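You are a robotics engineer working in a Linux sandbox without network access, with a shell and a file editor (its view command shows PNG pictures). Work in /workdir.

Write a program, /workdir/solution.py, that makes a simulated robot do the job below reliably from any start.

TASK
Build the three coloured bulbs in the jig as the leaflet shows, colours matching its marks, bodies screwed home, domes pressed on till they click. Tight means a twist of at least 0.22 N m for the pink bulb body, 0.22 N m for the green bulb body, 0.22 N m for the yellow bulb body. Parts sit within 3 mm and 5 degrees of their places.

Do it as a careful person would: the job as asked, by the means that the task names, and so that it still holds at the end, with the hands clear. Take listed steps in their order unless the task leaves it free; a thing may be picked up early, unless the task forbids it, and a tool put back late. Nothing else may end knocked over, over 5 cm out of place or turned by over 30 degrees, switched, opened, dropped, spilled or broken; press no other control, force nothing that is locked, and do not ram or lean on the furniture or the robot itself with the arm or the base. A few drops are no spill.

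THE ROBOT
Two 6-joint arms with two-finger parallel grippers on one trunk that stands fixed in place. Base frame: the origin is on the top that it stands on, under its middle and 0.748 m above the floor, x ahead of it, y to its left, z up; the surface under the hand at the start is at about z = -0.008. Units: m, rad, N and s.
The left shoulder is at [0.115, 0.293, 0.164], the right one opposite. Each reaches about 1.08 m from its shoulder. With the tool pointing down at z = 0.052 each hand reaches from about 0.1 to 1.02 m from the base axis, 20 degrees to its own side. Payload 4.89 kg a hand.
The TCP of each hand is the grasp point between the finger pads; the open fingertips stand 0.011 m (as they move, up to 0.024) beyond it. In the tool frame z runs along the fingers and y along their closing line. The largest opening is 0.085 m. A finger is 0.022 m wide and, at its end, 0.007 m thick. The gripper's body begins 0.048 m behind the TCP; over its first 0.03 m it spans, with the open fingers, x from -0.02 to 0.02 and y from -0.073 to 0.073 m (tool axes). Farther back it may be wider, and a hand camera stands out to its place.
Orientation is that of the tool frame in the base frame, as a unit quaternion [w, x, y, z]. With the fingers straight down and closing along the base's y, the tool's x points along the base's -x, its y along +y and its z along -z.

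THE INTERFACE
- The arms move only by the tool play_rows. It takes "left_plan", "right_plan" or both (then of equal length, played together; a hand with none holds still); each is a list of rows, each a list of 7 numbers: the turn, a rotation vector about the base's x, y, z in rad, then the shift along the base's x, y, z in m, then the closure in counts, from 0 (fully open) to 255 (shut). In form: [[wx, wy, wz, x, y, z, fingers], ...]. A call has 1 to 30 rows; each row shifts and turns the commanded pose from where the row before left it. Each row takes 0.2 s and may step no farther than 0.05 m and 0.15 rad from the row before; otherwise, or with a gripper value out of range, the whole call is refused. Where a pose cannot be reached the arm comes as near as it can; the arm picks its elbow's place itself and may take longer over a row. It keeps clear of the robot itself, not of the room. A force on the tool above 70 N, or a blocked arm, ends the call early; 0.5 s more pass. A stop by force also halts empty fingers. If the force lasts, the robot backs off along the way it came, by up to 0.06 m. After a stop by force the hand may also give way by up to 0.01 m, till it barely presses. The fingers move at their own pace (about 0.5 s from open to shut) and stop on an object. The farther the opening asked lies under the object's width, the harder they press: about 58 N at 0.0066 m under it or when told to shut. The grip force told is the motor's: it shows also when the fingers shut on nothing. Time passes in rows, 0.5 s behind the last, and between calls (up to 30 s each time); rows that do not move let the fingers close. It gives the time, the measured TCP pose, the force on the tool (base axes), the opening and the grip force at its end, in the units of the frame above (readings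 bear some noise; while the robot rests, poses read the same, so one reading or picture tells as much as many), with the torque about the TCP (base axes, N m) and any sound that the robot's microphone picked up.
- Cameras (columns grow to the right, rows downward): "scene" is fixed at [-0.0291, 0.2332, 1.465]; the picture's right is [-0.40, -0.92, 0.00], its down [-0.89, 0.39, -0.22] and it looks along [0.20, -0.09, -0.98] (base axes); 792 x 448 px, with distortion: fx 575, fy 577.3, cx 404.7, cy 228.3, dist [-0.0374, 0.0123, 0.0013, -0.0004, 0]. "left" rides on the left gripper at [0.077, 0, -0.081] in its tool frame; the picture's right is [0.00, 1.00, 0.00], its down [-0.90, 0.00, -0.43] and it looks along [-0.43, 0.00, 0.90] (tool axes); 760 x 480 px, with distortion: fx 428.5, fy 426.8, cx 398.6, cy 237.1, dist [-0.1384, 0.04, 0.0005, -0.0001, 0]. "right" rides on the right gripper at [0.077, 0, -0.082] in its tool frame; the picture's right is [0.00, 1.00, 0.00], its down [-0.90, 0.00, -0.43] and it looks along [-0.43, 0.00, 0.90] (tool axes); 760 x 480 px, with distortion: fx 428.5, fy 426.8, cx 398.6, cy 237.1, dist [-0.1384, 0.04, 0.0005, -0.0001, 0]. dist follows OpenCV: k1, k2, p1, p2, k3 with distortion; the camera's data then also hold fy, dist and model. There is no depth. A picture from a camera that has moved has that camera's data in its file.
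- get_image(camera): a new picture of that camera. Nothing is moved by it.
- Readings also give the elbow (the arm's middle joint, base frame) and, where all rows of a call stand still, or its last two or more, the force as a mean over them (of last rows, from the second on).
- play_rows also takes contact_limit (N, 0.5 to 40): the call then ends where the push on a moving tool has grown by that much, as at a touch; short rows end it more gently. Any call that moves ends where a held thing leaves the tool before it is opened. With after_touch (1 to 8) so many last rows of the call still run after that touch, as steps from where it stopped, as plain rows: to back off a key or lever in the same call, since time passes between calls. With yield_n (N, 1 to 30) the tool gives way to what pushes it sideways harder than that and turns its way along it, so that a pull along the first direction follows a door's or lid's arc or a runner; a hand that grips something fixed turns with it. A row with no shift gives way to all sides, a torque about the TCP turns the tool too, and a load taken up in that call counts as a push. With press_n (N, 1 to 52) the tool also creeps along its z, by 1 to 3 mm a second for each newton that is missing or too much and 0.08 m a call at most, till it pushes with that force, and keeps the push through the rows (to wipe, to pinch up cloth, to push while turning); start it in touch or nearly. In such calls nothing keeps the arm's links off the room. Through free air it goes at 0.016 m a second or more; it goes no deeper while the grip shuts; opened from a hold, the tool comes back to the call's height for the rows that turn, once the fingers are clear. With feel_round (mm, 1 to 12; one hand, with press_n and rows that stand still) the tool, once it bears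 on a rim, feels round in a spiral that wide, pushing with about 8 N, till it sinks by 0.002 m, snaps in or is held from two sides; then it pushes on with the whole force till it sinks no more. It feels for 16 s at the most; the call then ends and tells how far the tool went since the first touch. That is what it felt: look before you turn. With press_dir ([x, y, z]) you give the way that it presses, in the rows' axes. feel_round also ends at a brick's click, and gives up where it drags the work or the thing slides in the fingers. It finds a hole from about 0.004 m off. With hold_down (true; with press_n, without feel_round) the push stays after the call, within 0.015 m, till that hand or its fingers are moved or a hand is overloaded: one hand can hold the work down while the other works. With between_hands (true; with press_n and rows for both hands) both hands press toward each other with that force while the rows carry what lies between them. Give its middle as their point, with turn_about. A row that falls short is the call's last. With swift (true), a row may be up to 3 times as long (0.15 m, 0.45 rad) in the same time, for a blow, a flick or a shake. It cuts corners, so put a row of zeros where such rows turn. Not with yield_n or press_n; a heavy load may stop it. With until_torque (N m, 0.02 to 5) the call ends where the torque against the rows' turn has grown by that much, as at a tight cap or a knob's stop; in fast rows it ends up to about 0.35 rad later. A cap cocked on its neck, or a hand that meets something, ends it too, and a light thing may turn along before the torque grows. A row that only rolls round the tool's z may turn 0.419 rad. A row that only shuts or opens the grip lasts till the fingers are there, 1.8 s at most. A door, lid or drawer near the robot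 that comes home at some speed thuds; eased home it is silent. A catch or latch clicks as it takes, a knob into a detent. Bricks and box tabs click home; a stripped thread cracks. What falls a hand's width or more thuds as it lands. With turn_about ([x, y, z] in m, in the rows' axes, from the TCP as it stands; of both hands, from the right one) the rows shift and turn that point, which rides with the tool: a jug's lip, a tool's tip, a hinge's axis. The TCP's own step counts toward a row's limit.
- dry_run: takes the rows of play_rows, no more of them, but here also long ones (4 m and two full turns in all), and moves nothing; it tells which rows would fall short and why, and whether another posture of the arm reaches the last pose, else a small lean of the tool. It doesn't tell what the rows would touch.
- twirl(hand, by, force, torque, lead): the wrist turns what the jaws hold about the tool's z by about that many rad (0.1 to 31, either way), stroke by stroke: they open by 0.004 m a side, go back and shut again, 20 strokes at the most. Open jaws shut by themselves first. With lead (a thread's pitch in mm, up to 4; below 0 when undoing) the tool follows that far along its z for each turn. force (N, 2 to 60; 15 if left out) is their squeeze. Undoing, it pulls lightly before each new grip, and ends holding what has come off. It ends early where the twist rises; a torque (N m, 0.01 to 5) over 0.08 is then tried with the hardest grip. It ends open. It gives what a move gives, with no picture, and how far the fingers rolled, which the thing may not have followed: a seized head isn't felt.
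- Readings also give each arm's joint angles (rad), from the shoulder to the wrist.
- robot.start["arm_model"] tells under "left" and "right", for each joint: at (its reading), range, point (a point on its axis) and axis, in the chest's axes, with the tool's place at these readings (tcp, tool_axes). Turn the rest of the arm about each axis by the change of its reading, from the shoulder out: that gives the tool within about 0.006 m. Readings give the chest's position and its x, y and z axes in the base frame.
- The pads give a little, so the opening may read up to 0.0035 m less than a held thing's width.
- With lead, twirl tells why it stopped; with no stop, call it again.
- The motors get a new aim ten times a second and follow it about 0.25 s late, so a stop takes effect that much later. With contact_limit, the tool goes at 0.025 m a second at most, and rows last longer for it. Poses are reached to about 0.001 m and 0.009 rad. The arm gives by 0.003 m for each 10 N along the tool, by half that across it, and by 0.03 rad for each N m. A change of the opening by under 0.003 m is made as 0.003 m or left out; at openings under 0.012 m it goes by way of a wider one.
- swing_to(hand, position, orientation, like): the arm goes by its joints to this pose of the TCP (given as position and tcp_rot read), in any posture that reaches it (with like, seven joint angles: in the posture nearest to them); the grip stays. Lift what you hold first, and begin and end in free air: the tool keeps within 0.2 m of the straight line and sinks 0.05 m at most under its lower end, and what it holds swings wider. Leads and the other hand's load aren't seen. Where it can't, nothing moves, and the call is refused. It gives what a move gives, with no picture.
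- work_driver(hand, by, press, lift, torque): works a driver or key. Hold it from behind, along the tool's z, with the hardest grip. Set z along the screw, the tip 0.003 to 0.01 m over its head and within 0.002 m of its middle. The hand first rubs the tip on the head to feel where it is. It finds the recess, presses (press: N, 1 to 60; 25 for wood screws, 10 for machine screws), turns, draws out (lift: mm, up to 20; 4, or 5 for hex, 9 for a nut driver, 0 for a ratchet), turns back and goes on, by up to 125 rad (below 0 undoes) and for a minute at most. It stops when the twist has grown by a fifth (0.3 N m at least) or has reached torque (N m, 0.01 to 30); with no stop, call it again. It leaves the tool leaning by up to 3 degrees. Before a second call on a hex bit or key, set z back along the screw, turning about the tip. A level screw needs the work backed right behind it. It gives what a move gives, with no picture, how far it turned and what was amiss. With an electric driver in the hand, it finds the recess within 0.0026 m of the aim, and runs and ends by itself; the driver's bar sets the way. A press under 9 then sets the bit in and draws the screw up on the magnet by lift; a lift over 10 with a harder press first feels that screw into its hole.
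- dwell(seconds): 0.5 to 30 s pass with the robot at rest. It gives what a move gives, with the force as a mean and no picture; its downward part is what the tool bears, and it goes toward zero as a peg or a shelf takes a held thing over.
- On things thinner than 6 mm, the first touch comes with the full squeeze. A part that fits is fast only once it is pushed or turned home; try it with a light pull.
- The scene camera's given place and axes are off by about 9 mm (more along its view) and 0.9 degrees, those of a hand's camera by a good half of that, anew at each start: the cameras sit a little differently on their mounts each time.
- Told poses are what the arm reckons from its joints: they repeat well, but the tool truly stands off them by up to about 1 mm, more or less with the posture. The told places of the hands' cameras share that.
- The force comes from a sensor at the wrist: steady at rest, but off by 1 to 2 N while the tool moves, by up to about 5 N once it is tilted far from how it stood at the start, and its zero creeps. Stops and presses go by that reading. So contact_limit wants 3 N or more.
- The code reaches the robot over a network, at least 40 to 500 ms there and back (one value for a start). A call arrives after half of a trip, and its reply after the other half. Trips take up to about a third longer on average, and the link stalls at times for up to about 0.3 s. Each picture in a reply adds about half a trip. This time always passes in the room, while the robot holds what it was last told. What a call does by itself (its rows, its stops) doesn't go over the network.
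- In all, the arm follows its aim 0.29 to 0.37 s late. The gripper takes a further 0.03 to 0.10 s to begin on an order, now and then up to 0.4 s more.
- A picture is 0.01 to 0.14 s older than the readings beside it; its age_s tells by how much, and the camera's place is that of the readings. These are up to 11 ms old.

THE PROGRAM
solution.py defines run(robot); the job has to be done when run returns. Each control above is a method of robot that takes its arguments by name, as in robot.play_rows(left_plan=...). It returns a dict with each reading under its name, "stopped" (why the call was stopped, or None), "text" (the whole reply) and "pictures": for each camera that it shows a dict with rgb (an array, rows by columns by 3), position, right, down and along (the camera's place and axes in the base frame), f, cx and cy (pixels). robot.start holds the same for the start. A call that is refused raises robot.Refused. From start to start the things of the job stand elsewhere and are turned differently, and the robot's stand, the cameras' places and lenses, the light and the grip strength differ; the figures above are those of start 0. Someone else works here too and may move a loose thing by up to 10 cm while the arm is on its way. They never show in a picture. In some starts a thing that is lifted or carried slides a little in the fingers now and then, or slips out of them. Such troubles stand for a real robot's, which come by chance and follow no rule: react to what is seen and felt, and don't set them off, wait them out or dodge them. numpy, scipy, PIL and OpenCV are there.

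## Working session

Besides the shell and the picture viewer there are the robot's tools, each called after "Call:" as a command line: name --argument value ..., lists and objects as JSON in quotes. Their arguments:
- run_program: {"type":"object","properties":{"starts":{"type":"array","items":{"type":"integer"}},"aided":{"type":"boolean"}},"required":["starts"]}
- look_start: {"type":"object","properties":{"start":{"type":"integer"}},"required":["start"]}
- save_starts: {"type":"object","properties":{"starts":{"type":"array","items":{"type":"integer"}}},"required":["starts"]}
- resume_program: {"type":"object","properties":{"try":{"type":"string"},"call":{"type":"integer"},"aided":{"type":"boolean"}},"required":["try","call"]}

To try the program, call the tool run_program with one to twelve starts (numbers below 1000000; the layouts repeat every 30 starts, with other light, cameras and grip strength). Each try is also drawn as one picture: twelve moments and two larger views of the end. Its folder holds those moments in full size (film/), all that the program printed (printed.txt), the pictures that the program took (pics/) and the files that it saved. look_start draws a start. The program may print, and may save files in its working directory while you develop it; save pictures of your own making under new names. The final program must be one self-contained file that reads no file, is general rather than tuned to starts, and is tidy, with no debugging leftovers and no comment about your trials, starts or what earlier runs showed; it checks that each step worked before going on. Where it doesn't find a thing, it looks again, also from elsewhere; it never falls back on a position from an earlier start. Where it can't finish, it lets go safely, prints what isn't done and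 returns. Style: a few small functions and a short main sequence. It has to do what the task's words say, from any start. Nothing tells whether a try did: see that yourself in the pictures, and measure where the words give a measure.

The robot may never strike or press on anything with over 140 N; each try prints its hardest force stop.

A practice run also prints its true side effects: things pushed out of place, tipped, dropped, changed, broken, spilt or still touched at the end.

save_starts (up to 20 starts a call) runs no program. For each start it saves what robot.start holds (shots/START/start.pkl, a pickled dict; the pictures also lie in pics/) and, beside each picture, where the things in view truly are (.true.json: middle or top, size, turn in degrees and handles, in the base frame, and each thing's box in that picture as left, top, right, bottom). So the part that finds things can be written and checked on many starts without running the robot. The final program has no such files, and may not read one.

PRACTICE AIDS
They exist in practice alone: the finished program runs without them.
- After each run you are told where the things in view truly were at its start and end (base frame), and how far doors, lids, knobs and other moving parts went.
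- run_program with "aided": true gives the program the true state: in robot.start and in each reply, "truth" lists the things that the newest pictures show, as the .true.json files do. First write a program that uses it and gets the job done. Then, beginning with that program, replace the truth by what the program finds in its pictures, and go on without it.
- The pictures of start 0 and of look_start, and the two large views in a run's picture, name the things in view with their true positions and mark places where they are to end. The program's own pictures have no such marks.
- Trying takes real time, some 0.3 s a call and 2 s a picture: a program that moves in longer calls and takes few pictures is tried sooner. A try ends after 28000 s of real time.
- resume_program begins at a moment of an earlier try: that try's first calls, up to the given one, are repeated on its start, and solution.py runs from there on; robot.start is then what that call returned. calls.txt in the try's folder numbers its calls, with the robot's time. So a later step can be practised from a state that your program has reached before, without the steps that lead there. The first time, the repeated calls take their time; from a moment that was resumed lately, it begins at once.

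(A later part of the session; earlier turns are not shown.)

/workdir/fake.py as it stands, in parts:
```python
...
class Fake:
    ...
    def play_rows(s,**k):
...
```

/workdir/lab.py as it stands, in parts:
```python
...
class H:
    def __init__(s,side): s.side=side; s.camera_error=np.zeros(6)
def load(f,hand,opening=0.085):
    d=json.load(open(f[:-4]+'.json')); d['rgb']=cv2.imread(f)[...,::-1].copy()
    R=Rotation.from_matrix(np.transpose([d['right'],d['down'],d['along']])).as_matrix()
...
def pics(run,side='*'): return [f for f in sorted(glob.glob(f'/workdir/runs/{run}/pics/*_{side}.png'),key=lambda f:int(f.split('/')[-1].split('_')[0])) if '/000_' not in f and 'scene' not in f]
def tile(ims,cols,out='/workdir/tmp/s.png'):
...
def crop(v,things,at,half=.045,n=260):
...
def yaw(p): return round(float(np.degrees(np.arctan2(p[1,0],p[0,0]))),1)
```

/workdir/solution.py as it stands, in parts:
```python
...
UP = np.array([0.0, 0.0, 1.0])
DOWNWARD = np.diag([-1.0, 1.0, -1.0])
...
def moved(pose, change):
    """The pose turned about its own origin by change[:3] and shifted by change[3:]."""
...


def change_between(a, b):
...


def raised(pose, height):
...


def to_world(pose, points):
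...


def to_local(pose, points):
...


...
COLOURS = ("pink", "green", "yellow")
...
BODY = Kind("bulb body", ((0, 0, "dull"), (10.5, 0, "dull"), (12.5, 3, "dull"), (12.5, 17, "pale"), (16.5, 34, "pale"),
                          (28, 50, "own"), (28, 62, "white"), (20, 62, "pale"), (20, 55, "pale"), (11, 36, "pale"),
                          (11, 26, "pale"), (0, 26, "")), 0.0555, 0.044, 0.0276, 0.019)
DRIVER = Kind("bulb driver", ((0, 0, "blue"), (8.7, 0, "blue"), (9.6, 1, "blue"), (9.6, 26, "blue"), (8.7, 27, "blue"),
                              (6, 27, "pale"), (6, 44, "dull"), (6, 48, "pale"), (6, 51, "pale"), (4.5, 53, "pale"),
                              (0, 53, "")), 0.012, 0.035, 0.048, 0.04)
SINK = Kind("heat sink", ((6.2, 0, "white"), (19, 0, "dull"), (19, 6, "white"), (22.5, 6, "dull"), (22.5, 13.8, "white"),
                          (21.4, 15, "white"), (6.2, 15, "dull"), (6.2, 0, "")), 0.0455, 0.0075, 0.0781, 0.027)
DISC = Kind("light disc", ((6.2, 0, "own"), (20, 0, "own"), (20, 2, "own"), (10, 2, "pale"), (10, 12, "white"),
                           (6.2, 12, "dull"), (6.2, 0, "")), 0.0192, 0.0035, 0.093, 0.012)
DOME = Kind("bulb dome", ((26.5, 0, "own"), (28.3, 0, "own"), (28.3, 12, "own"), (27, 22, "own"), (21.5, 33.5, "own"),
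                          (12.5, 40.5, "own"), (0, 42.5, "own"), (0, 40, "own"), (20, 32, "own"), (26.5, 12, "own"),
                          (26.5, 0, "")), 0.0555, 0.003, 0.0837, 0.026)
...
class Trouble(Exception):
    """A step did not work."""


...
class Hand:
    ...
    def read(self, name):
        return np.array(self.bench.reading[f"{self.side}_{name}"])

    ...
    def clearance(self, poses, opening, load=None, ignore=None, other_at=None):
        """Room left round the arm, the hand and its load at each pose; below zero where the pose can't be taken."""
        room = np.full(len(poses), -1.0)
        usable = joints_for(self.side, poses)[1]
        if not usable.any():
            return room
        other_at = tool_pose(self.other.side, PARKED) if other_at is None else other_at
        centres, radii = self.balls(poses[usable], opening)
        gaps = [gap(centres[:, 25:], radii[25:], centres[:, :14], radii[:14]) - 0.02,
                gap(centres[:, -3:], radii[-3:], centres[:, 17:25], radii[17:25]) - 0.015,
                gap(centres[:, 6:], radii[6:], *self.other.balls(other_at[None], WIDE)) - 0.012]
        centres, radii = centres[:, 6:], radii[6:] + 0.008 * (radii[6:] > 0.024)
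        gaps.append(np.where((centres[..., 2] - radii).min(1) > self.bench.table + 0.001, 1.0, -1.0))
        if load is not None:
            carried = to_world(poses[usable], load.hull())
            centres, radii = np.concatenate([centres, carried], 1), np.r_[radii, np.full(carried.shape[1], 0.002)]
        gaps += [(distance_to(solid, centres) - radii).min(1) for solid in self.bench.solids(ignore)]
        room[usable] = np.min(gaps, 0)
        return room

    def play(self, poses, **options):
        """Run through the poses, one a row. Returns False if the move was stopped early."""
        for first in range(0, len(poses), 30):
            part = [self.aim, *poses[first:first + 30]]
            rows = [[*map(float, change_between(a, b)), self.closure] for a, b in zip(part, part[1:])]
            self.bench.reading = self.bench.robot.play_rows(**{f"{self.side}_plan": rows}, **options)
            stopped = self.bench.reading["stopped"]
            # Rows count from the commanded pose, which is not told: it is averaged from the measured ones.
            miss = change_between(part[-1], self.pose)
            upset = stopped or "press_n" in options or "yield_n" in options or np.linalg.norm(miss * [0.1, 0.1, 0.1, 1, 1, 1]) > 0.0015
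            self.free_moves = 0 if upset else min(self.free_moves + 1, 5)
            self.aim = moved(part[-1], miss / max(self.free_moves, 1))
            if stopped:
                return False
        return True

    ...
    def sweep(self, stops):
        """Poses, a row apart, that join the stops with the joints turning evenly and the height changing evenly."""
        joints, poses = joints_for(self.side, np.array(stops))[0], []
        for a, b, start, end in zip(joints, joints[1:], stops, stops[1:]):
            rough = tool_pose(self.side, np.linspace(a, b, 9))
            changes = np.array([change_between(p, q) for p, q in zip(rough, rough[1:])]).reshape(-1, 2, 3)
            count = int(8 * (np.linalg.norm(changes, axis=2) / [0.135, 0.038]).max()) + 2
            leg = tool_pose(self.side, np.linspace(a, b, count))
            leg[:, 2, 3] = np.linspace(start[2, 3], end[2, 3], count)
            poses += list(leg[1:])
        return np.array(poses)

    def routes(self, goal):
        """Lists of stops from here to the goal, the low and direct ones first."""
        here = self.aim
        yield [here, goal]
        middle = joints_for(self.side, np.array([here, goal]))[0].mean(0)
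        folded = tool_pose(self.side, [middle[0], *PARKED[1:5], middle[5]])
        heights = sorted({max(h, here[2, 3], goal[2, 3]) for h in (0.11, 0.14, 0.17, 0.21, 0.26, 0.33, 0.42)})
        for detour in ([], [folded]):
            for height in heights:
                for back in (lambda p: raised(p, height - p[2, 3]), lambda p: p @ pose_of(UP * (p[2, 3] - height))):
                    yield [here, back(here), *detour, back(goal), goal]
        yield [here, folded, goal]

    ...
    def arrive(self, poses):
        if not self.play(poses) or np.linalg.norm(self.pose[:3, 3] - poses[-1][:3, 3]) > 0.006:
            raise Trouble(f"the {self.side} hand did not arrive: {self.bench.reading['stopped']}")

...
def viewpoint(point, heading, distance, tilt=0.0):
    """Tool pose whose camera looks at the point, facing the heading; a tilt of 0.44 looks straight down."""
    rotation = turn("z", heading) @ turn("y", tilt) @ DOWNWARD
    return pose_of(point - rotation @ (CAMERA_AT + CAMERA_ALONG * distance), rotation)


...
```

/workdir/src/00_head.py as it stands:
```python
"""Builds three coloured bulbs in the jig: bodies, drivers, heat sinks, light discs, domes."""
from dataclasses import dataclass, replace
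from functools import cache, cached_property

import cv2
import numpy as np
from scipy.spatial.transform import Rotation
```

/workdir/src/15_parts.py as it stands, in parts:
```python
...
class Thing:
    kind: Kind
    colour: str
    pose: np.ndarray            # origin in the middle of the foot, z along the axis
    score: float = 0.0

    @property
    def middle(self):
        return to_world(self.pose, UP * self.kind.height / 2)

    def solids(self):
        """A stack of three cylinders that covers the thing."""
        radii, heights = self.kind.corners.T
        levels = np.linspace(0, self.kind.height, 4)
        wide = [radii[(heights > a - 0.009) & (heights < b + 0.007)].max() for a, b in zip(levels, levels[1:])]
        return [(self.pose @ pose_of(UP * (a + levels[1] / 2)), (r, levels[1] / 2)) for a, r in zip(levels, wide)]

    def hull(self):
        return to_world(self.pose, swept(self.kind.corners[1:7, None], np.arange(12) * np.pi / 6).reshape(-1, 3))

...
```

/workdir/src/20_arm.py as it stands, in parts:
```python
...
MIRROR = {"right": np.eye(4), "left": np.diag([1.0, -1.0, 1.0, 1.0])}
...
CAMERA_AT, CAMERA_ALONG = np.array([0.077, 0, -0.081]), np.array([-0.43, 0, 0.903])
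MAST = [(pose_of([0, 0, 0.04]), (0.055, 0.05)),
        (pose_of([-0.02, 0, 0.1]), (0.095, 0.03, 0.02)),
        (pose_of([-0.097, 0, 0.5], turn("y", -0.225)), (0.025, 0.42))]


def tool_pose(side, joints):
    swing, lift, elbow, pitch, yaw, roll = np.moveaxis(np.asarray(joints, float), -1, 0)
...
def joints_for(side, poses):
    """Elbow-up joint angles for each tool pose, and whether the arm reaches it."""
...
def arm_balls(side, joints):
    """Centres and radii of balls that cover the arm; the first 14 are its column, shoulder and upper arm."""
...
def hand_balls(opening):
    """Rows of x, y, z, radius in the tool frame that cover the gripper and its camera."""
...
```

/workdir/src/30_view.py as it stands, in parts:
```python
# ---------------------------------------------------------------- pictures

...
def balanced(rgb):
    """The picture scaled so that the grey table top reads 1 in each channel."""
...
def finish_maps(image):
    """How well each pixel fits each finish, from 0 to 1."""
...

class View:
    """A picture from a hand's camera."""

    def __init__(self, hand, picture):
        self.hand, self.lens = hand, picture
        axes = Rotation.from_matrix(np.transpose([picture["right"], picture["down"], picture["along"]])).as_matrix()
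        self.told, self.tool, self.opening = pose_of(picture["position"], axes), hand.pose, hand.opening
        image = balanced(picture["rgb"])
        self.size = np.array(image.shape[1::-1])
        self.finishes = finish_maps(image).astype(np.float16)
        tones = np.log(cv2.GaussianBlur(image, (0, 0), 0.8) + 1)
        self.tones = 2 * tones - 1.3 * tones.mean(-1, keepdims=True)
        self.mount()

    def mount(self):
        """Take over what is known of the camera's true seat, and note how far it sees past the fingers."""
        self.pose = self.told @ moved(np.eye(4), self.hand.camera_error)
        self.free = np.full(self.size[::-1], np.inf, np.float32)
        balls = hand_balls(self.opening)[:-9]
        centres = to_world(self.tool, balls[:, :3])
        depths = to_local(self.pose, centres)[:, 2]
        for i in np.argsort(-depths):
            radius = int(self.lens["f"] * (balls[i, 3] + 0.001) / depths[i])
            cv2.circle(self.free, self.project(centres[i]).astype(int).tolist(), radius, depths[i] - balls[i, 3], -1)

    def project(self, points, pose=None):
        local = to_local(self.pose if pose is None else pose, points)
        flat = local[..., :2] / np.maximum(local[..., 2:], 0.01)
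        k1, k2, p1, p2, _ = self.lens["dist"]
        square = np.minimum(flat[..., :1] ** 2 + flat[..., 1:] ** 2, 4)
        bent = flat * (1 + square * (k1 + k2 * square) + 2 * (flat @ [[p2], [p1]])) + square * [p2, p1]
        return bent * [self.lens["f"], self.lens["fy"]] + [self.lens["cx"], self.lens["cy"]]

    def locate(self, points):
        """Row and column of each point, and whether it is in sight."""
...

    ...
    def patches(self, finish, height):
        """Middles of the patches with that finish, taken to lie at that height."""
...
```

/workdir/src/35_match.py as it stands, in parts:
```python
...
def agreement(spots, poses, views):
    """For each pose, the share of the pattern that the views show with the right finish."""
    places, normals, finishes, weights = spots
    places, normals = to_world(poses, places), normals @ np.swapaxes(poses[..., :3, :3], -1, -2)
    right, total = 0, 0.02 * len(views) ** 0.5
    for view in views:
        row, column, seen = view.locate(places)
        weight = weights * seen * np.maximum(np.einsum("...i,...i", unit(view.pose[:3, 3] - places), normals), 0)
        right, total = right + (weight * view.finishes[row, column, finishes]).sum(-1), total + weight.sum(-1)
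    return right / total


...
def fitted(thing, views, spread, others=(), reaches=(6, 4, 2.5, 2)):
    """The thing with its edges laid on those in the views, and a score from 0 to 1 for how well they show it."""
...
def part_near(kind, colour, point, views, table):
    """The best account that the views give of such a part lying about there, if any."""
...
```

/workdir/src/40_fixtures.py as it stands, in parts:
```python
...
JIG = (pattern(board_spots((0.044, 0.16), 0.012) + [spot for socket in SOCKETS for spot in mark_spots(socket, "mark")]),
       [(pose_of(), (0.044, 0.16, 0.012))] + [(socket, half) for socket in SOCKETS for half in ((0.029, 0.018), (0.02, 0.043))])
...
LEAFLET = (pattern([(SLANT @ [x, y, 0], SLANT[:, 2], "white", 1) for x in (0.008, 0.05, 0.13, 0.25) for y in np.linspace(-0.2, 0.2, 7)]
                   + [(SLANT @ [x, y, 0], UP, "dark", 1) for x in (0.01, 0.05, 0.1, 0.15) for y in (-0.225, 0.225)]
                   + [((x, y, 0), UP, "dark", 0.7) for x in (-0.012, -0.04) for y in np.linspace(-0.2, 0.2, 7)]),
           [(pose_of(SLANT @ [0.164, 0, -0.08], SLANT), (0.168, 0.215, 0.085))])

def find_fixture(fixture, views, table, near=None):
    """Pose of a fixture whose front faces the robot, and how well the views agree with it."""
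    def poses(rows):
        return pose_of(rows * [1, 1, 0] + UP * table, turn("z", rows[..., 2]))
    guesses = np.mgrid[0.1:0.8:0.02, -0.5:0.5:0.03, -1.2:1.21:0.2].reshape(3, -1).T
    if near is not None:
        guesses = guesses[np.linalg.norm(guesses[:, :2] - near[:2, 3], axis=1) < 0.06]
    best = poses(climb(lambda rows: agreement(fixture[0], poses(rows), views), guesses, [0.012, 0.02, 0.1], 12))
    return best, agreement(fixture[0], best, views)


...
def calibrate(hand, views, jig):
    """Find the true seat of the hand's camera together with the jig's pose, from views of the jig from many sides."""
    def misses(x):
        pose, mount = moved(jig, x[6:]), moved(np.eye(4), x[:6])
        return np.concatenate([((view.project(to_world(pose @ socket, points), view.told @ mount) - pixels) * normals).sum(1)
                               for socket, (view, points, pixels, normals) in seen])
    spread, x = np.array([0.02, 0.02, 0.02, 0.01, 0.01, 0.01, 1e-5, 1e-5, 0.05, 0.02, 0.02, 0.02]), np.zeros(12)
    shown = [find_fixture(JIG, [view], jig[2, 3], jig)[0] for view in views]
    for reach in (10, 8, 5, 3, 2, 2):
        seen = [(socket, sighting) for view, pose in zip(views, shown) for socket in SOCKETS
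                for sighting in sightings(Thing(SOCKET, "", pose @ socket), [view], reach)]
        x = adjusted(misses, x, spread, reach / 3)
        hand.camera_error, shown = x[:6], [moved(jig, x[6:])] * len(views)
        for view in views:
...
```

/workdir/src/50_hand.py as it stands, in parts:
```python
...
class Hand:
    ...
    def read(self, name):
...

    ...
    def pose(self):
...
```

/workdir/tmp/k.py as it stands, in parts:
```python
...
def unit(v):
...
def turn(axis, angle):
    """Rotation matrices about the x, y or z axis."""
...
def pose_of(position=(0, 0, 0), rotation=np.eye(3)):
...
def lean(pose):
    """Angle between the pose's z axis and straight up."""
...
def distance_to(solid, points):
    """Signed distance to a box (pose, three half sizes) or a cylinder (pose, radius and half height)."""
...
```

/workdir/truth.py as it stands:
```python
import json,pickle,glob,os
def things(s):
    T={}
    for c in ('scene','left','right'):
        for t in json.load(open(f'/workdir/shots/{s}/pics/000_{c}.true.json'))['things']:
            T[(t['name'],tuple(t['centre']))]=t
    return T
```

```bash
cd /workdir && python - <<'E'
s=open('src/35_match.py').read()
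s+='''def overlap(a, b):
    return min(distance_to(solid, inner.middle) for outer, inner in ((a, b), (b, a)) for solid in outer.solids()) < 0.004


def find_parts(wanted, views, table, open_place):
    """Parts of the wanted kinds and colours that the views show at open places, the surest first."""
    found = []
    for kind, colour in wanted:
        finishes = {DRIVER: ["blue"], SINK: ["white"], BODY: ["white", colour]}.get(kind, [colour])
        tried = []
        for point in (p for finish in finishes for view in views for p in view.patches(finish, table + 0.6 * kind.height)):
            if open_place(point) and all(np.linalg.norm((point - old)[:2]) > 0.012 + 0.3 * kind.height for old in tried):
                thing = part_near(kind, colour, point, views, table)
                tried.append(point)
                if thing and thing.score > 0.3 and open_place(thing.middle):
                    found.append(thing)
    kept = []
    for thing in sorted(found, key=lambda thing: -thing.score):
        if not any(overlap(thing, other) for other in kept):
            kept.append(thing)
    return kept


'''
open('src/35_match.py','w').write(s)
s=open('src/40_fixtures.py').read()
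s=s.replace("def find_fixture(fixture, views, table, near=None):","def find_fixture(fixture, views, table, where=lambda points: True):")
s=s.replace('''    if near is not None:
        guesses = guesses[np.linalg.norm(guesses[:, :2] - near[:2, 3], axis=1) < 0.06]
''','''    guesses = guesses[where(guesses * [1, 1, 0])].reshape(-1, 3)
''')
s=s.replace("find_fixture(JIG, [view], jig[2, 3], jig)[0] for view in views]","find_fixture(JIG, [view], jig[2, 3], lambda p: np.linalg.norm(p - jig[:3, 3], axis=1) < 0.035)[0] for view in views]")
open('src/40_fixtures.py','w').write(s)
E
cat > t_find.py <<'E'
from lab import *
from truth import things
KN={'body':BODY,'driver':DRIVER,'sink':SINK,'disc':DISC,'dome':DOME}
W=[(k,c) for k in (BODY,DISC,DOME) for c in COLOURS]+[(DRIVER,''),(SINK,'')]
for n in map(int,sys.argv[1:]):
    hs={'left':H('left'),'right':H('right')}
    V=[load(f,hs[f.split('_')[-1][:-4]]) for f in pics(f'012_start{n}')[:14]]
    jig=find_fixture(JIG,V,-.005)[0]; lf=find_fixture(LEAFLET,V,-.005)[0]
    z=np.mean([calibrate(h,[v for v in V if v.hand is h and v.locate(jig[:3,3])[2]],jig)[0][2,3] for h in hs.values()])
    T=[t for t in things(n).values() if t['name'].split()[-1] in KN]
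    t0=time.time(); F=find_parts(W,V,z,lambda p:-.12<p[0]<.8 and abs(p[1])<.85 and distance_to((lf@LEAFLET[1][0][0],LEAFLET[1][0][1]),p)>0); print(n,len(T),time.time()-t0)
    for f in F:
        t=min(T,key=lambda t:np.linalg.norm(f.middle-t['centre'])); e=(f.middle-t['centre'])*1000
        print('  ',f.colour,f.kind.name,round(f.score,2),np.round(f.parts,2),round(np.degrees(lean(f.pose))),e.round(),'' if (f.colour+' '+f.kind.name).strip()==t['name'] and np.linalg.norm(e)<8 else 'XXX '+t['name'])
E
python t_find.py 1 > tmp/a.txt & python t_find.py 7; wait; cat tmp/a.txt
```

```text
7 15 66.13760781288147
   green bulb dome 0.82 [0.71 0.95] 0 [-0. -1.  1.] 
   pink bulb dome 0.82 [0.7  0.96] 0 [ 0. -1.  3.] 
   pink bulb body 0.76 [0.68 0.86] 0 [ 0. -1. -1.] 
   yellow bulb body 0.76 [0.67 0.85] 2 [ 1. -1. -0.] 
    heat sink 0.75 [0.58 0.96] 0 [ 1. -1. -1.] 
    heat sink 0.72 [0.57 0.92] 0 [-1. -2. -1.] 
   pink light disc 0.69 [0.69 0.68] 0 [ 0. -1.  1.] 
    bulb driver 0.65 [0.73 0.58] 0 [-0. -1. -0.] 
   green light disc 0.64 [0.69 0.6 ] 0 [-0. -1. -2.] 
   yellow bulb dome 0.63 [0.46 0.85] 0 [ 1. -1.  1.] 
    heat sink 0.62 [0.41 0.93] 0 [-0. -1. -1.] 
   green bulb body 0.61 [0.5  0.75] 0 [ 0. -1.  2.] 
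   yellow light disc 0.6 [0.58 0.61] 0 [-0. -0.  3.] 
    bulb driver 0.52 [0.51 0.52] 0 [ 0. -2.  2.] 
    bulb driver 0.48 [0.49 0.46] 0 [ 1. -1. -0.] 
   pink light disc 0.45 [0.39 0.52] 100 [ 72.  -3. -15.] XXX yellow bulb body
    heat sink 0.43 [0.23 0.82] 66 [-24.  -6.   3.] XXX pink bulb body
   green light disc 0.43 [0.42 0.44] 100 [  76. -103.  -14.] XXX yellow bulb body
    heat sink 0.42 [0.19 0.95] 67 [-293.  303.  -12.] XXX bulb driver
   pink light disc 0.42 [0.19 0.95] 180 [ -8.  -4. -24.] XXX pink bulb dome
    heat sink 0.42 [0.21 0.83] 82 [-16. -22.   7.] XXX green bulb body
   yellow light disc 0.41 [0.33 0.52] 123 [120. -15. -19.] XXX pink bulb body
    heat sink 0.4 [0.21 0.74] 0 [-198.  301.  -21.] XXX bulb driver
   green bulb body 0.39 [0.21 0.73] 0 [84. -2. 21.] XXX heat sink
    heat sink 0.38 [0.2  0.72] 77 [-20.  10. -13.] XXX yellow bulb body
    heat sink 0.34 [0.19 0.6 ] 81 [ 275. -251.   19.] XXX yellow light disc
   pink bulb body 0.34 [0.14 0.83] 39 [241. -58.  29.] XXX heat sink
    heat sink 0.33 [0.15 0.75] 69 [-19.   2.  23.] XXX heat sink
    heat sink 0.33 [0.16 0.65] 101 [ 275. -312.   13.] XXX yellow light disc
   pink bulb body 0.32 [0.21 0.49] 180 [-90.  24.  -3.] XXX pink bulb body
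    heat sink 0.32 [0.25 0.43] 74 [-75. -99.  11.] XXX heat sink
    heat sink 0.32 [0.2  0.52] 81 [ 5. 25. -7.] XXX bulb driver
   pink bulb body 0.31 [0.2 0.5] 0 [-180.  284.    3.] XXX bulb driver
    heat sink 0.31 [0.15 0.63] 0 [  7. -33. -16.] XXX green bulb body
    heat sink 0.31 [0.14 0.69] 65 [179. -62.  12.] XXX heat sink
   pink bulb body 0.3 [0.35 0.26] 180 [-15. 148.   8.] XXX pink bulb dome
1 15 58.81323766708374
   green bulb dome 0.81 [0.7  0.95] 0 [-0.  0.  5.] 
   pink bulb dome 0.73 [0.56 0.94] 0 [-1.  1.  1.] 
   green bulb body 0.72 [0.59 0.87] 0 [-1. -0. -2.] 
    heat sink 0.72 [0.55 0.94] 0 [-0. -1. -2.] 
   pink light disc 0.7 [0.69 0.72] 0 [-1. -0.  2.] 
   yellow bulb body 0.7 [0.59 0.84] 0 [-1. -1.  1.] 
   pink bulb body 0.67 [0.52 0.85] 0 [-0.  0.  1.] 
    heat sink 0.64 [0.45 0.91] 0 [-1.  0.  3.] 
   green light disc 0.64 [0.62 0.66] 0 [-1.  1. -0.] 
    heat sink 0.64 [0.46 0.88] 0 [-0. -0.  4.] 
    bulb driver 0.62 [0.63 0.61] 0 [-1.  0.  4.] 
    bulb driver 0.61 [0.65 0.58] 0 [-1. -0.  4.] 
   yellow bulb dome 0.6 [0.41 0.87] 0 [0. 1. 0.] 
    bulb driver 0.58 [0.67 0.5 ] 0 [-1.  0.  3.] 
    heat sink 0.51 [0.33 0.79] 94 [ 149. -305.    3.] XXX pink bulb dome
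   pink light disc 0.49 [0.37 0.64] 115 [ 66. -63.  10.] XXX heat sink
   yellow light disc 0.49 [0.39 0.61] 116 [ 58. -49.   9.] XXX pink light disc
   green light disc 0.48 [0.39 0.59] 115 [61. 50.  9.] XXX pink light disc
    heat sink 0.48 [0.24 0.92] 49 [ 62.  20. -16.] XXX bulb driver
   yellow light disc 0.44 [0.42 0.46] 109 [ 0. -1. 13.] XXX yellow light disc
    heat sink 0.4 [0.22 0.73] 69 [ -2. -25.  -3.] XXX yellow bulb body
   yellow bulb body 0.39 [0.2  0.76] 82 [37. -6.  2.] XXX yellow bulb dome
   pink bulb body 0.39 [0.39 0.38] 180 [ 92. -49.  24.] XXX pink light disc
    heat sink 0.38 [0.19 0.77] 72 [17. 22.  5.] XXX pink bulb body
    heat sink 0.36 [0.18 0.72] 65 [-25.  -0.  -2.] XXX green bulb body
   yellow bulb body 0.36 [0.17 0.74] 98 [-34.   3.  14.] XXX yellow bulb dome
   pink bulb body 0.35 [0.19 0.66] 180 [-92.  13.  -1.] XXX yellow bulb body
   pink bulb body 0.35 [0.17 0.73] 0 [ 81. -17.   7.] XXX bulb driver
    heat sink 0.35 [0.17 0.72] 87 [35. -1. -6.] XXX green bulb body
    heat sink 0.34 [0.2 0.6] 76 [ -8.  29. -12.] XXX yellow bulb body
    heat sink 0.33 [0.21 0.52] 78 [-112.  567.   14.] XXX heat sink
    heat sink 0.33 [0.23 0.48] 97 [-309.  255.   15.] XXX heat sink
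   green bulb body 0.32 [0.15 0.67] 91 [28. 29. 10.] XXX green bulb dome
   pink bulb body 0.31 [0.18 0.54] 180 [-74. -37.  26.] XXX heat sink
   green bulb body 0.31 [0.15 0.65] 180 [21. 43. 22.] XXX pink light disc
   pink bulb body 0.31 [0.2  0.48] 90 [-28. 501.  20.] XXX heat sink
    heat sink 0.31 [0.2  0.46] 0 [-99. 589.   0.] XXX heat sink
   green bulb body 0.3 [0.15 0.61] 180 [31. 24. 26.] XXX pink light disc
   yellow bulb body 0.3 [0.15 0.62] 95 [-59. 559.  19.] XXX heat sink
```

```bash
cd /workdir && cat > t_zero.py <<'E'
from lab import *
from truth import things
KN={'body':BODY,'driver':DRIVER,'sink':SINK,'disc':DISC,'dome':DOME}
hs={'left':H('left'),'right':H('right')}
c0=pickle.load(open('tmp/cal0.pkl','rb'))
for s,h in hs.items(): h.camera_error=np.r_[c0[s][3:],c0[s][:3]]
V=[load(f,hs[f.split('_')[-1][:-4]]) for r in ('004_start0','005_start0') for f in pics(r)]
jig=pose_of([.2857,.0437,-.0076],turn('z',np.radians(-11.36)))
T=[Thing(KN[t['name'].split()[-1]],t['name'].split()[0],pose_of(np.r_[t['centre'][:2],-.0076+(.006 if t['foot_top_z'][0]>-.004 else 0)])) for t in things(0).values() if t['name'].split()[-1] in KN]
T+=[Thing(SOCKET,'',jig@s) for s in SOCKETS]
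def good(t,dmax=.36): return [v for v in V if v.locate(t.middle)[2] and np.linalg.norm(v.pose[:3,3]-t.middle)<dmax]
def show():
    ims=[]
    for k in (BODY,DRIVER,SINK,DISC,DOME):
        c=sorted([(np.linalg.norm(v.pose[:3,3]-t.middle)*(0.6+unit(v.pose[:3,3]-t.middle)[2]**2),i,j) for i,t in enumerate(T) if t.kind.name==k.name for j,v in enumerate(V) if v.locate(t.hull())[2].all()])[:3]
        for _,i,j in c:
            half=max(k.radius,k.height/2)*1.35; ims+=[crop(V[j],[T[i]],T[i].middle,half,280),crop(V[j],[],T[i].middle,half,280)]
    tile(ims,6)
if __name__=='__main__':
    print(len(V))
    for s,h in hs.items():
        print(h.camera_error); j,m=calibrate(h,[v for v in V if v.hand is h and v.locate(jig[:3,3])[2]],jig); print(h.camera_error,j[:3,3],yaw(j),m)
    T=[fitted(t,good(t),UPRIGHT*[1,1,1,1,1,.01]) for t in T]; show()
E
python t_zero.py
```

```text
41
[ 0.0094 -0.      0.0043  0.0024 -0.0012 -0.0062]
[ 0.0118 -0.0015  0.0049  0.0018 -0.0002 -0.0062] [ 0.2835  0.0416 -0.0085] -11.4 0.3276898036974568
[ 0.006   0.0035  0.0023 -0.0003  0.0003 -0.0032]
[ 0.0063  0.0034  0.0042 -0.0002  0.0004 -0.0033] [ 0.2857  0.0438 -0.0074] -11.5 0.4470243903911466Traceback (most recent call last):
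  File "/workdir/t_zero.py", line 23, in <module>
    T=[fitted(t,good(t),UPRIGHT*[1,1,1,1,1,.01]) for t in T]; show()
       ~~~~~~^^^^^^^^^^^^^^^^^^^^^^^^^^^^^^^^^^^
  File "<string>", line 428, in fitted
  File "<string>", line 440, in support
  File "<string>", line 385, in agreement
ZeroDivisionError: float division by zero
```

View /workdir/tmp/s.png

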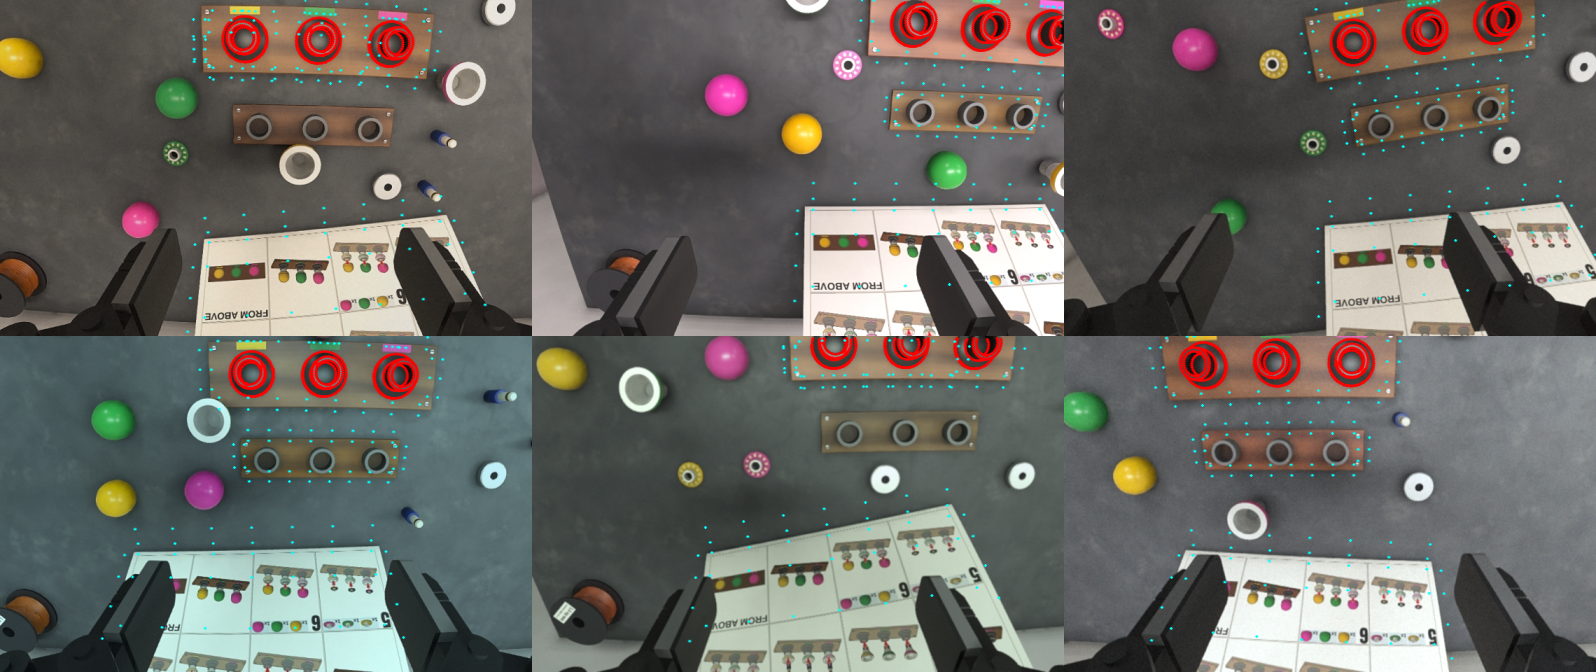

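```bash
cd /workdir && cat > src/50_hand.py <<'E'
# ---------------------------------------------------------------- moving a hand

WIDE = 0.085
PARKED = np.array([-2.75, -0.35, 1.95, 1.6, np.pi / 2, 0])


class Trouble(Exception):
    """A step did not work."""


def gap(centres, radii, other_centres, other_radii):
    apart = np.linalg.norm(centres[:, :, None] - other_centres[:, None], axis=-1)
    return (apart - radii[:, None] - other_radii).min((1, 2))


def viewpoint(point, heading, distance, tilt):
    """Tool pose whose camera looks at the point, facing the heading; a tilt of 0.44 looks straight down."""
    rotation = turn("z", heading) @ turn("y", tilt) @ DOWNWARD
    return pose_of(point - rotation @ (CAMERA_AT + CAMERA_ALONG * distance), rotation)


class Hand:
    def __init__(self, bench, side):
        self.bench, self.side = bench, side
        self.aim, self.free_moves = self.pose, 1
        self.closure = 0.0
        self.load = None            # the held thing, with its pose in the tool's frame
        self.camera_error = np.zeros(6)

    def read(self, name):
        return np.array(self.bench.reading[f"{self.side}_{name}"])

    @property
    def pose(self):
        return pose_of(self.read("position"), Rotation.from_quat(np.roll(self.read("tcp_rot"), -1)).as_matrix())

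    @property
    def opening(self):
        return float(self.read("opening"))

    @property
    def other(self):
        return next(hand for hand in self.bench.hands if hand is not self)

    def balls(self, poses, opening):
        centres, radii = arm_balls(self.side, joints_for(self.side, poses)[0])
        hand = hand_balls(opening)
        return np.concatenate([centres, to_world(poses, hand[:, :3])], 1), np.r_[radii, hand[:, 3]]

    def clearance(self, poses, opening, load=None, ignore=(), other_at=None):
        """Room left round the arm, the hand and its load at each pose; below zero where the pose can't be taken."""
        room = np.full(len(poses), -1.0)
        usable = joints_for(self.side, poses)[1]
        if not usable.any():
            return room
        other_at = tool_pose(self.other.side, PARKED) if other_at is None else other_at
        centres, radii = self.balls(poses[usable], opening)
        gaps = [gap(centres[:, 25:], radii[25:], centres[:, :14], radii[:14]) - 0.02,
                gap(centres[:, -3:], radii[-3:], centres[:, 17:25], radii[17:25]) - 0.015,
                gap(centres[:, 6:], radii[6:], *self.other.balls(other_at[None], self.other.opening)) - 0.012]
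        centres, radii = centres[:, 6:], radii[6:] + 0.008 * (radii[6:] > 0.024)
        gaps.append(np.where((centres[..., 2] - radii).min(1) > self.bench.table + 0.001, 1.0, -1.0))
        if load is not None:
            carried = to_world(poses[usable], load.hull())
            centres, radii = np.concatenate([centres, carried], 1), np.r_[radii, np.full(carried.shape[1], 0.002)]
        gaps += [(distance_to(solid, centres) - radii).min(1) for solid in self.bench.solids(ignore)]
        room[usable] = np.min(gaps, 0)
        return room

    def look(self):
        return View(self, self.bench.robot.get_image(camera=self.side)["pictures"][self.side])

    def play(self, poses, **options):
        """Run through the poses, one a row. Returns False if the move was stopped early."""
        for first in range(0, len(poses), 30):
            part = [self.aim, *poses[first:first + 30]]
            rows = [[*map(float, change_between(a, b)), self.closure] for a, b in zip(part, part[1:])]
            stopped = self.bench.note(self.bench.robot.play_rows(**{f"{self.side}_plan": rows}, **options))
            # Rows count from the commanded pose, which is not told: it is averaged from the measured ones.
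            miss = change_between(part[-1], self.pose)
            upset = stopped or np.linalg.norm(miss * [0.1, 0.1, 0.1, 1, 1, 1]) > 0.0025
            self.free_moves = 0 if upset else min(self.free_moves + 1, 5)
            self.aim = moved(part[-1], miss / max(self.free_moves, 1))
            if self.load and "left the tool" in (stopped or ""):
                raise Trouble(f"the {self.load.name} slipped out of the {self.side} hand")
            if stopped:
                return False
        return True

    def line(self, pose, step):
        change = change_between(self.aim, pose)
        count = int(max(np.linalg.norm(change[:3]) / 0.14, np.linalg.norm(change[3:]) / step)) + 1
        return [moved(self.aim, change * (i + 1) / count) for i in range(count)]

    def slide(self, pose, step=0.02):
        self.arrive(self.line(pose, step))

    def feel(self, pose, step=0.004, limit=5):
        """Move slowly in a straight line. Returns True if the hand touched something on the way."""
        return not self.play(self.line(pose, step), contact_limit=limit)

    def arrive(self, poses):
        if not self.play(poses) or np.linalg.norm(self.pose[:3, 3] - poses[-1][:3, 3]) > 0.006:
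            raise Trouble(f"the {self.side} hand did not arrive: {self.bench.reading['stopped']}")

    def open_to(self, width):
        self.closure = float(np.clip(255 * (1 - width / WIDE), 0, 255))
        self.play([self.aim])

    def travel(self, goal):
        self.arrive(Router(self, goal).way())

    def park(self):
        rest = tool_pose(self.side, PARKED)
        if np.linalg.norm(self.pose[:3, 3] - rest[:3, 3]) > 0.02:
            self.travel(rest)

    def look_from(self, poses):
        """Views from those of the poses that the hand can get to."""
        views = []
        for pose in poses:
            if self.clearance(pose[None], self.opening)[0] > 0.012:
                self.other.park()
                with suppress(Trouble):
                    self.travel(pose)
                    views.append(self.look())
        return views


class Router:
    """Finds a way for a hand that is clear of everything known."""

    def __init__(self, hand, goal):
        self.hand, self.ends = hand, np.array([hand.aim, goal])
        self.tight = self.room(self.ends) - 0.003

    def joints(self, poses):
        return joints_for(self.hand.side, np.array(poses))[0]

    def room(self, poses):
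        return self.hand.clearance(poses, self.hand.opening, self.hand.load, other_at=self.hand.other.pose)

    def sweep(self, stops):
        """Poses, a row apart, that join the stops with the joints turning evenly and the height changing evenly."""
        joints, poses = self.joints(stops), []
        for a, b, start, end in zip(joints, joints[1:], stops, stops[1:]):
            rough = tool_pose(self.hand.side, np.linspace(a, b, 9))
            changes = np.array([change_between(p, q) for p, q in zip(rough, rough[1:])]).reshape(-1, 2, 3)
            count = int(8 * (np.linalg.norm(changes, axis=2) / [0.135, 0.036]).max()) + 2
            leg = tool_pose(self.hand.side, np.linspace(a, b, count))
            leg[:, 2, 3] = np.linspace(start[2, 3], end[2, 3], count)
            poses += list(leg[1:])
        return np.array(poses)

    def clear(self, stops, margin):
        """Whether the way keeps the margin; near its ends it may be as tight as they are."""
        if not joints_for(self.hand.side, np.array(stops[1:]))[1].all():
            return False
        poses = self.sweep(stops)
        poses = np.array([moved(a, change_between(a, b) * share) for a, b in zip([stops[0], *poses], poses) for share in (0.5, 1)])
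        away = np.linalg.norm(poses[:, None, :3, 3] - self.ends[:, :3, 3], axis=2)
        needed = np.minimum(margin, (self.tight + 0.15 * np.maximum(away - 0.03, 0)).min(1))
        return all((self.room(poses[i::4]) >= needed[i::4]).all() for i in (1, 3, 0, 2))

    def plain_routes(self):
        """Lists of stops from here to the goal, the low and direct ones first."""
        here, goal = self.ends
        yield [here, goal]
        middle = self.joints(self.ends).mean(0)
        folded = tool_pose(self.hand.side, [middle[0], *PARKED[1:5], middle[5]])
        for detour in ([], [folded]):
            for height in (0.08, 0.11, 0.14, 0.17, 0.21, 0.26, 0.33, 0.42):
                up, down = (raised(end, max(height - end[2, 3], 0)) for end in self.ends)
                yield [here, up, *detour, down, goal]

    def winding_route(self):
        """Stops found by growing trees of clear moves from both ends until they meet."""
        rng, trees = np.random.default_rng(0), [[[end]] for end in self.ends]
        middle = (self.joints(self.ends).mean(0) + PARKED * [0, 1, 1, 1, 1, 0]) / [1, 2, 2, 2, 2, 1]
        for i in range(400):
            target, grown = middle + rng.normal(size=6) * [0.9, 0.4, 0.4, 0.5, 0.2, 1], []
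            for tree, stride in zip(trees[::1 - 2 * (i % 2)], (0.5, np.inf)):
                towards = target - self.joints([stops[-1] for stops in tree])
                lengths = np.linalg.norm(towards * [1, 1, 1, 0.7, 0.5, 0.3], axis=1)
                near = lengths.argmin()
                target = target - towards[near] * max(0, 1 - stride / lengths[near])
                stops = tree[near] + [tool_pose(self.hand.side, target)]
                if not self.clear(stops[-2:], 0.004):
                    break
                tree.append(stops)
                grown.append(stops)
            if len(grown) == 2:
                return trees[0][-1] + trees[1][-1][-2::-1]
        raise Trouble(f"the {self.hand.side} arm finds no clear way")

    def way(self):
        plain = (stops for margin in (0.015, 0.004) for stops in self.plain_routes() if self.clear(stops, margin))
        return self.sweep(next(plain, None) or self.winding_route())


E
sed -i 's/^from dataclasses/from contextlib import suppress\nfrom dataclasses/' src/00_head.py
python - <<'E'
s=open('src/30_view.py').read()
a=s.index("class View:"); b=s.index("    def project(")
s=s[:a]+'''class View:
    """A picture from a hand's camera."""

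    def __init__(self, hand, picture):
        self.hand, self.lens = hand, picture
        axes = Rotation.from_matrix(np.transpose([picture["right"], picture["down"], picture["along"]])).as_matrix()
        self.told = pose_of(picture["position"], axes)
        centres, radii = hand.balls(hand.pose[None], hand.opening)
        self.robot_balls = np.vstack([np.c_[centres[0], radii][:-9], MAST_BALLS])
        image = balanced(picture["rgb"])
        self.size = np.array(image.shape[1::-1])
        self.finishes = finish_maps(image).astype(np.float16)
        tones = np.log(cv2.GaussianBlur(image, (0, 0), 0.8) + 1)
        self.tones = 2 * tones - 1.3 * tones.mean(-1, keepdims=True)
        self.mount()

    def mount(self):
        """Take over what is known of the camera's true seat, and note how far each pixel sees past the robot."""
        self.pose = self.told @ moved(np.eye(4), self.hand.camera_error)
        self.free = np.full(self.size[::-1], np.inf, np.float32)
        depths = to_local(self.pose, self.robot_balls[:, :3])[:, 2]
        for depth, ball in sorted(zip(depths, self.robot_balls), key=lambda pair: -pair[0]):
            if depth > 1.3 * ball[3]:
                radius = int(self.lens["f"] * (ball[3] + 0.001) / depth)
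                cv2.circle(self.free, self.project(ball[:3]).astype(int).tolist(), radius, depth - ball[3] / 2, -1)

'''+s[b:]
open('src/30_view.py','w').write(s)
s=open('src/20_arm.py').read()
s=s.replace('''(0.025, 0.42))]
''','''(0.025, 0.42))]
MAST_BALLS = np.vstack([[0, 0, 0.03, 0.05], np.linspace([-0.09, 0, 0.1, 0.03], [0.05, 0, 0.1, 0.03], 6),
                        np.linspace([-0.01, 0, 0.12, 0.022], [-0.1, 0, 0.5, 0.022], 16)])
''')
open('src/20_arm.py','w').write(s)
s=open('src/15_parts.py').read()
s=s.replace('''    @property
    def middle(self):''','''    @property
    def name(self):
        return f"{self.colour} {self.kind.name}".strip()

    @property
    def middle(self):''')
open('src/15_parts.py','w').write(s)
s=open('src/35_match.py').read()
s=s.replace("0.02 * len(views) ** 0.5","0.02 * max(len(views), 1) ** 0.5")
open('src/35_match.py','w').write(s)
s=open('lab.py').read()
s=s.replace("s.camera_error=np.zeros(6)\n","s.camera_error=np.zeros(6)\n    balls=Hand.balls\n")
open('lab.py','w').write(s)
E
cat > src/60_bench.py <<'E'
# ---------------------------------------------------------------- what stands where

# Looks for the right hand: x and y of the point looked at, and the heading. The left hand mirrors them.
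SURVEY = [(0.4, -0.55, -1.05), (0.35, -0.5, 1.75), (0.5, -0.15, 3.14), (0.35, -0.1, 1.57), (0.43, -0.05, 0), (0.15, 0.1, 0.52), (0, 0.25, 0)]
JIG_LOOKS = [(-1.57, 0.75), (-1.57, 0.05), (0, 0), (0, 0.85), (1.57, 0.75), (1.57, 0.05), (3.14, 0), (3.14, 0.8)]


class Bench:
    def __init__(self, robot):
        self.robot, self.reading, self.sounds = robot, robot.start, []
        self.hands = [Hand(self, "left"), Hand(self, "right")]
        self.table = -0.005
        self.fixed = [(pose_of([0.72, 0, 0.1]), (0.17, 0.5, 0.165)), (pose_of([0.4, 0, 0]), (0.6, 1.1, 0.12))]
        self.loose, self.bulbs = [], {}

    def note(self, reading):
        self.reading = reading
        return reading["stopped"]

    def things(self):
        return self.loose + [part for bulb in self.bulbs.values() for part in bulb]

    def solids(self, ignore=()):
        return MAST + self.fixed + [solid for thing in self.things() if thing not in ignore for solid in thing.solids()]

    def survey(self, looks):
        return [view for hand in self.hands[::-1] for view in hand.look_from(
            MIRROR[hand.side] @ viewpoint(np.array([x, y, 0]), heading, 0.45, 0.3) @ MIRROR[hand.side] for x, y, heading in looks)]

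    def find_fixtures(self, views):
        jig, sure = find_fixture(JIG, views, self.table)
        rack, _ = find_fixture(RACK, views, self.table, lambda points: distance_to((jig, JIG[1][0][1]), points) > 0.03)
        leaflet, _ = find_fixture(LEAFLET, views, self.table)
        self.fixtures = [(pose @ part, half) for pose, fixture in ((leaflet, LEAFLET), (jig, JIG), (rack, RACK)) for part, half in fixture[1]]
        self.fixed = self.fixed[1:2] + self.fixtures
        return jig


E
cat > tmp/t_cal.py <<'E'
KN={'body':BODY,'driver':DRIVER,'sink':SINK,'disc':DISC,'dome':DOME}
def run(robot):
    import pickle
    b=Bench(robot); TT={}; gi=robot.get_image; log=[]; tag=['survey']
    class R:
        def __getattr__(s,k): return getattr(robot,k)
        def get_image(s,camera):
            r=gi(camera=camera); log.append((tag[0],camera))
            for t in r['truth']: TT[(t['name'],tuple(t['centre']))]=t
            return r
    b.robot=R()
    for h in b.hands: h.slide(raised(h.aim,.36-h.aim[2,3]))
    V=b.survey(SURVEY); jig=b.find_fixtures(V)
    for h in b.hands:
        tag[0]='cal'
        C=h.look_from(jig@viewpoint(UP*.02,a,.29,t) for a,t in JIG_LOOKS)
        j,m=calibrate(h,C,jig); print(h.side,len(V),len(C),h.camera_error.round(4),j[:3,3].round(4),round(m,2),b.reading['t'])
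        b.fixed=b.fixtures+[(pose_of([0.4, 0, 0]), (0.6, 1.1, 0.055))]
        for k in KN:
            t=min((t for t in TT.values() if t['name'].endswith(k)),key=lambda t:np.linalg.norm(np.subtract(t['centre'][:2],[.35,.15 if h.side=='left' else -.15]))-t['tilt'])
            tag[0]=k; h.look_from(viewpoint(np.array(t['centre']),a,d,tl) for a,d,tl in ((0,.24,-.1),(1.57,.26,-.4),(-1.57,.21,.4)))
    pickle.dump((log,list(TT.values())),open('log.pkl','wb'))
E
cat src/*.py tmp/t_cal.py > solution.py; cat > t_route.py <<'E'
from lab import *
from fake import Fake
import os
Hand.look=lambda s:1
wr=Router.winding_route; cnt=[0]
def w(s): cnt[0]+=1; return wr(s)
Router.winding_route=w
for n in sorted(map(int,os.listdir('shots')))[:40]:
    b=Bench(Fake(n)); t=time.time(); cnt[0]=0
    for h in b.hands: h.slide(raised(h.aim,.36-h.aim[2,3]))
    try: print(n,len(b.survey(SURVEY)),b.robot.rows,cnt[0],round(time.time()-t,1),end=' | ')
    except Trouble as e: print(n,e)
E
python t_route.py
```

```text
0 0 7 0 0.0 | 1 0 2 0 0.0 | 2 0 10 0 0.0 | 3 0 6 0 0.0 | 4 0 8 0 0.0 | 5 0 10 0 0.0 | 6 0 7 0 0.0 | 7 0 3 0 0.0 | 8 0 5 0 0.0 | 9 0 9 0 0.0 | 10 0 4 0 0.0 | 11 0 11 0 0.0 | 12 0 6 0 0.0 | 13 0 7 0 0.0 | 14 0 8 0 0.0 | 15 0 4 0 0.0 | 16 0 7 0 0.0 | 17 0 4 0 0.0 | 18 0 7 0 0.0 | 19 0 8 0 0.0 | 20 0 6 0 0.0 | 21 0 4 0 0.0 | 22 0 2 0 0.0 | 23 0 6 0 0.0 | 24 0 8 0 0.0 | 25 0 7 0 0.0 | 26 0 11 0 0.0 | 27 0 10 0 0.0 | 28 0 9 0 0.0 | 29 0 4 0 0.0 | 30 0 6 0 0.0 | 32 0 6 0 0.0 | 33 0 7 0 0.0 | 34 0 7 0 0.0 | 36 0 4 0 0.0 | 39 0 7 0 0.0 | 41 0 10 0 0.0 | 45 0 6 0 0.0 | 47 0 7 0 0.0 | 49 0 9 0 0.0 | 
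```

```bash
cd /workdir && python - <<'E'
s=open('src/50_hand.py').read()
s=s.replace('''        centres, radii = centres[:, 6:], radii[6:] + 0.008 * (radii[6:] > 0.024)
        gaps.append(np.where((centres[..., 2] - radii).min(1) > self.bench.table + 0.001, 1.0, -1.0))
''','''        centres, radii = centres[:, 6:], radii[6:] + 0.008 * (radii[6:] > 0.024)
        gaps.append(np.sign((centres[:, 8:, 2] - radii[8:]).min(1) - self.bench.table - self.bench.headroom))
''')
open('src/50_hand.py','w').write(s)
s=open('src/60_bench.py').read()
s=s.replace('''        self.fixed = [(pose_of([0.72, 0, 0.1]), (0.17, 0.5, 0.165)), (pose_of([0.4, 0, 0]), (0.6, 1.1, 0.12))]
''','''        self.headroom = 0.12        # kept over the table while its things are unknown
        self.fixed = [(pose_of([0.72, 0, 0.1]), (0.17, 0.5, 0.165))]
''').replace("        self.fixed = self.fixed[1:2] + self.fixtures\n","").replace("self.fixtures =","self.fixed =")
open('src/60_bench.py','w').write(s)
s=open('tmp/t_cal.py').read()
s=s.replace("b.fixed=b.fixtures+[(pose_of([0.4, 0, 0]), (0.6, 1.1, 0.055))]","b.headroom=.07").replace("((0,.24,-.1),(1.57,.26,-.4),(-1.57,.21,.4))","((0,.24,-.1),(1.57,.28,-.4),(-1.57,.22,.4))")
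open('tmp/t_cal.py','w').write(s)
E
cat src/*.py tmp/t_cal.py > solution.py; python t_route.py
```

```text
0 14 321 0 0.5 | 1 14 315 0 0.4 | 2 14 316 0 0.5 | 3 14 321 0 0.4 | 4 14 318 0 0.4 | 5 14 317 0 0.4 | 6 14 310 0 0.4 | 7 14 309 0 0.4 | 8 14 325 0 0.5 | 9 14 322 0 0.4 | 10 14 311 0 0.4 | 11 14 316 0 0.4 | 12 14 323 0 0.4 | 13 14 313 0 0.4 | 14 14 325 0 0.4 | 15 14 315 0 0.4 | 16 14 320 0 0.4 | 17 14 317 0 0.4 | 18 14 318 0 0.4 | 19 14 319 0 0.4 | 20 14 315 0 0.4 | 21 14 323 0 0.4 | 22 14 321 0 0.4 | 23 14 312 0 0.4 | 24 14 324 0 0.5 | 25 14 310 0 0.5 | 26 14 318 0 0.5 | 27 14 320 0 0.5 | 28 14 334 0 0.5 | 29 14 316 0 0.5 | 30 14 315 0 0.5 | 32 14 311 0 0.4 | 33 14 312 0 0.4 | 34 14 313 0 0.4 | 36 14 305 0 0.4 | 39 14 324 0 0.4 | 41 14 317 0 0.4 | 45 14 316 0 0.4 | 47 14 319 0 0.4 | 49 14 317 0 0.4 | 
```

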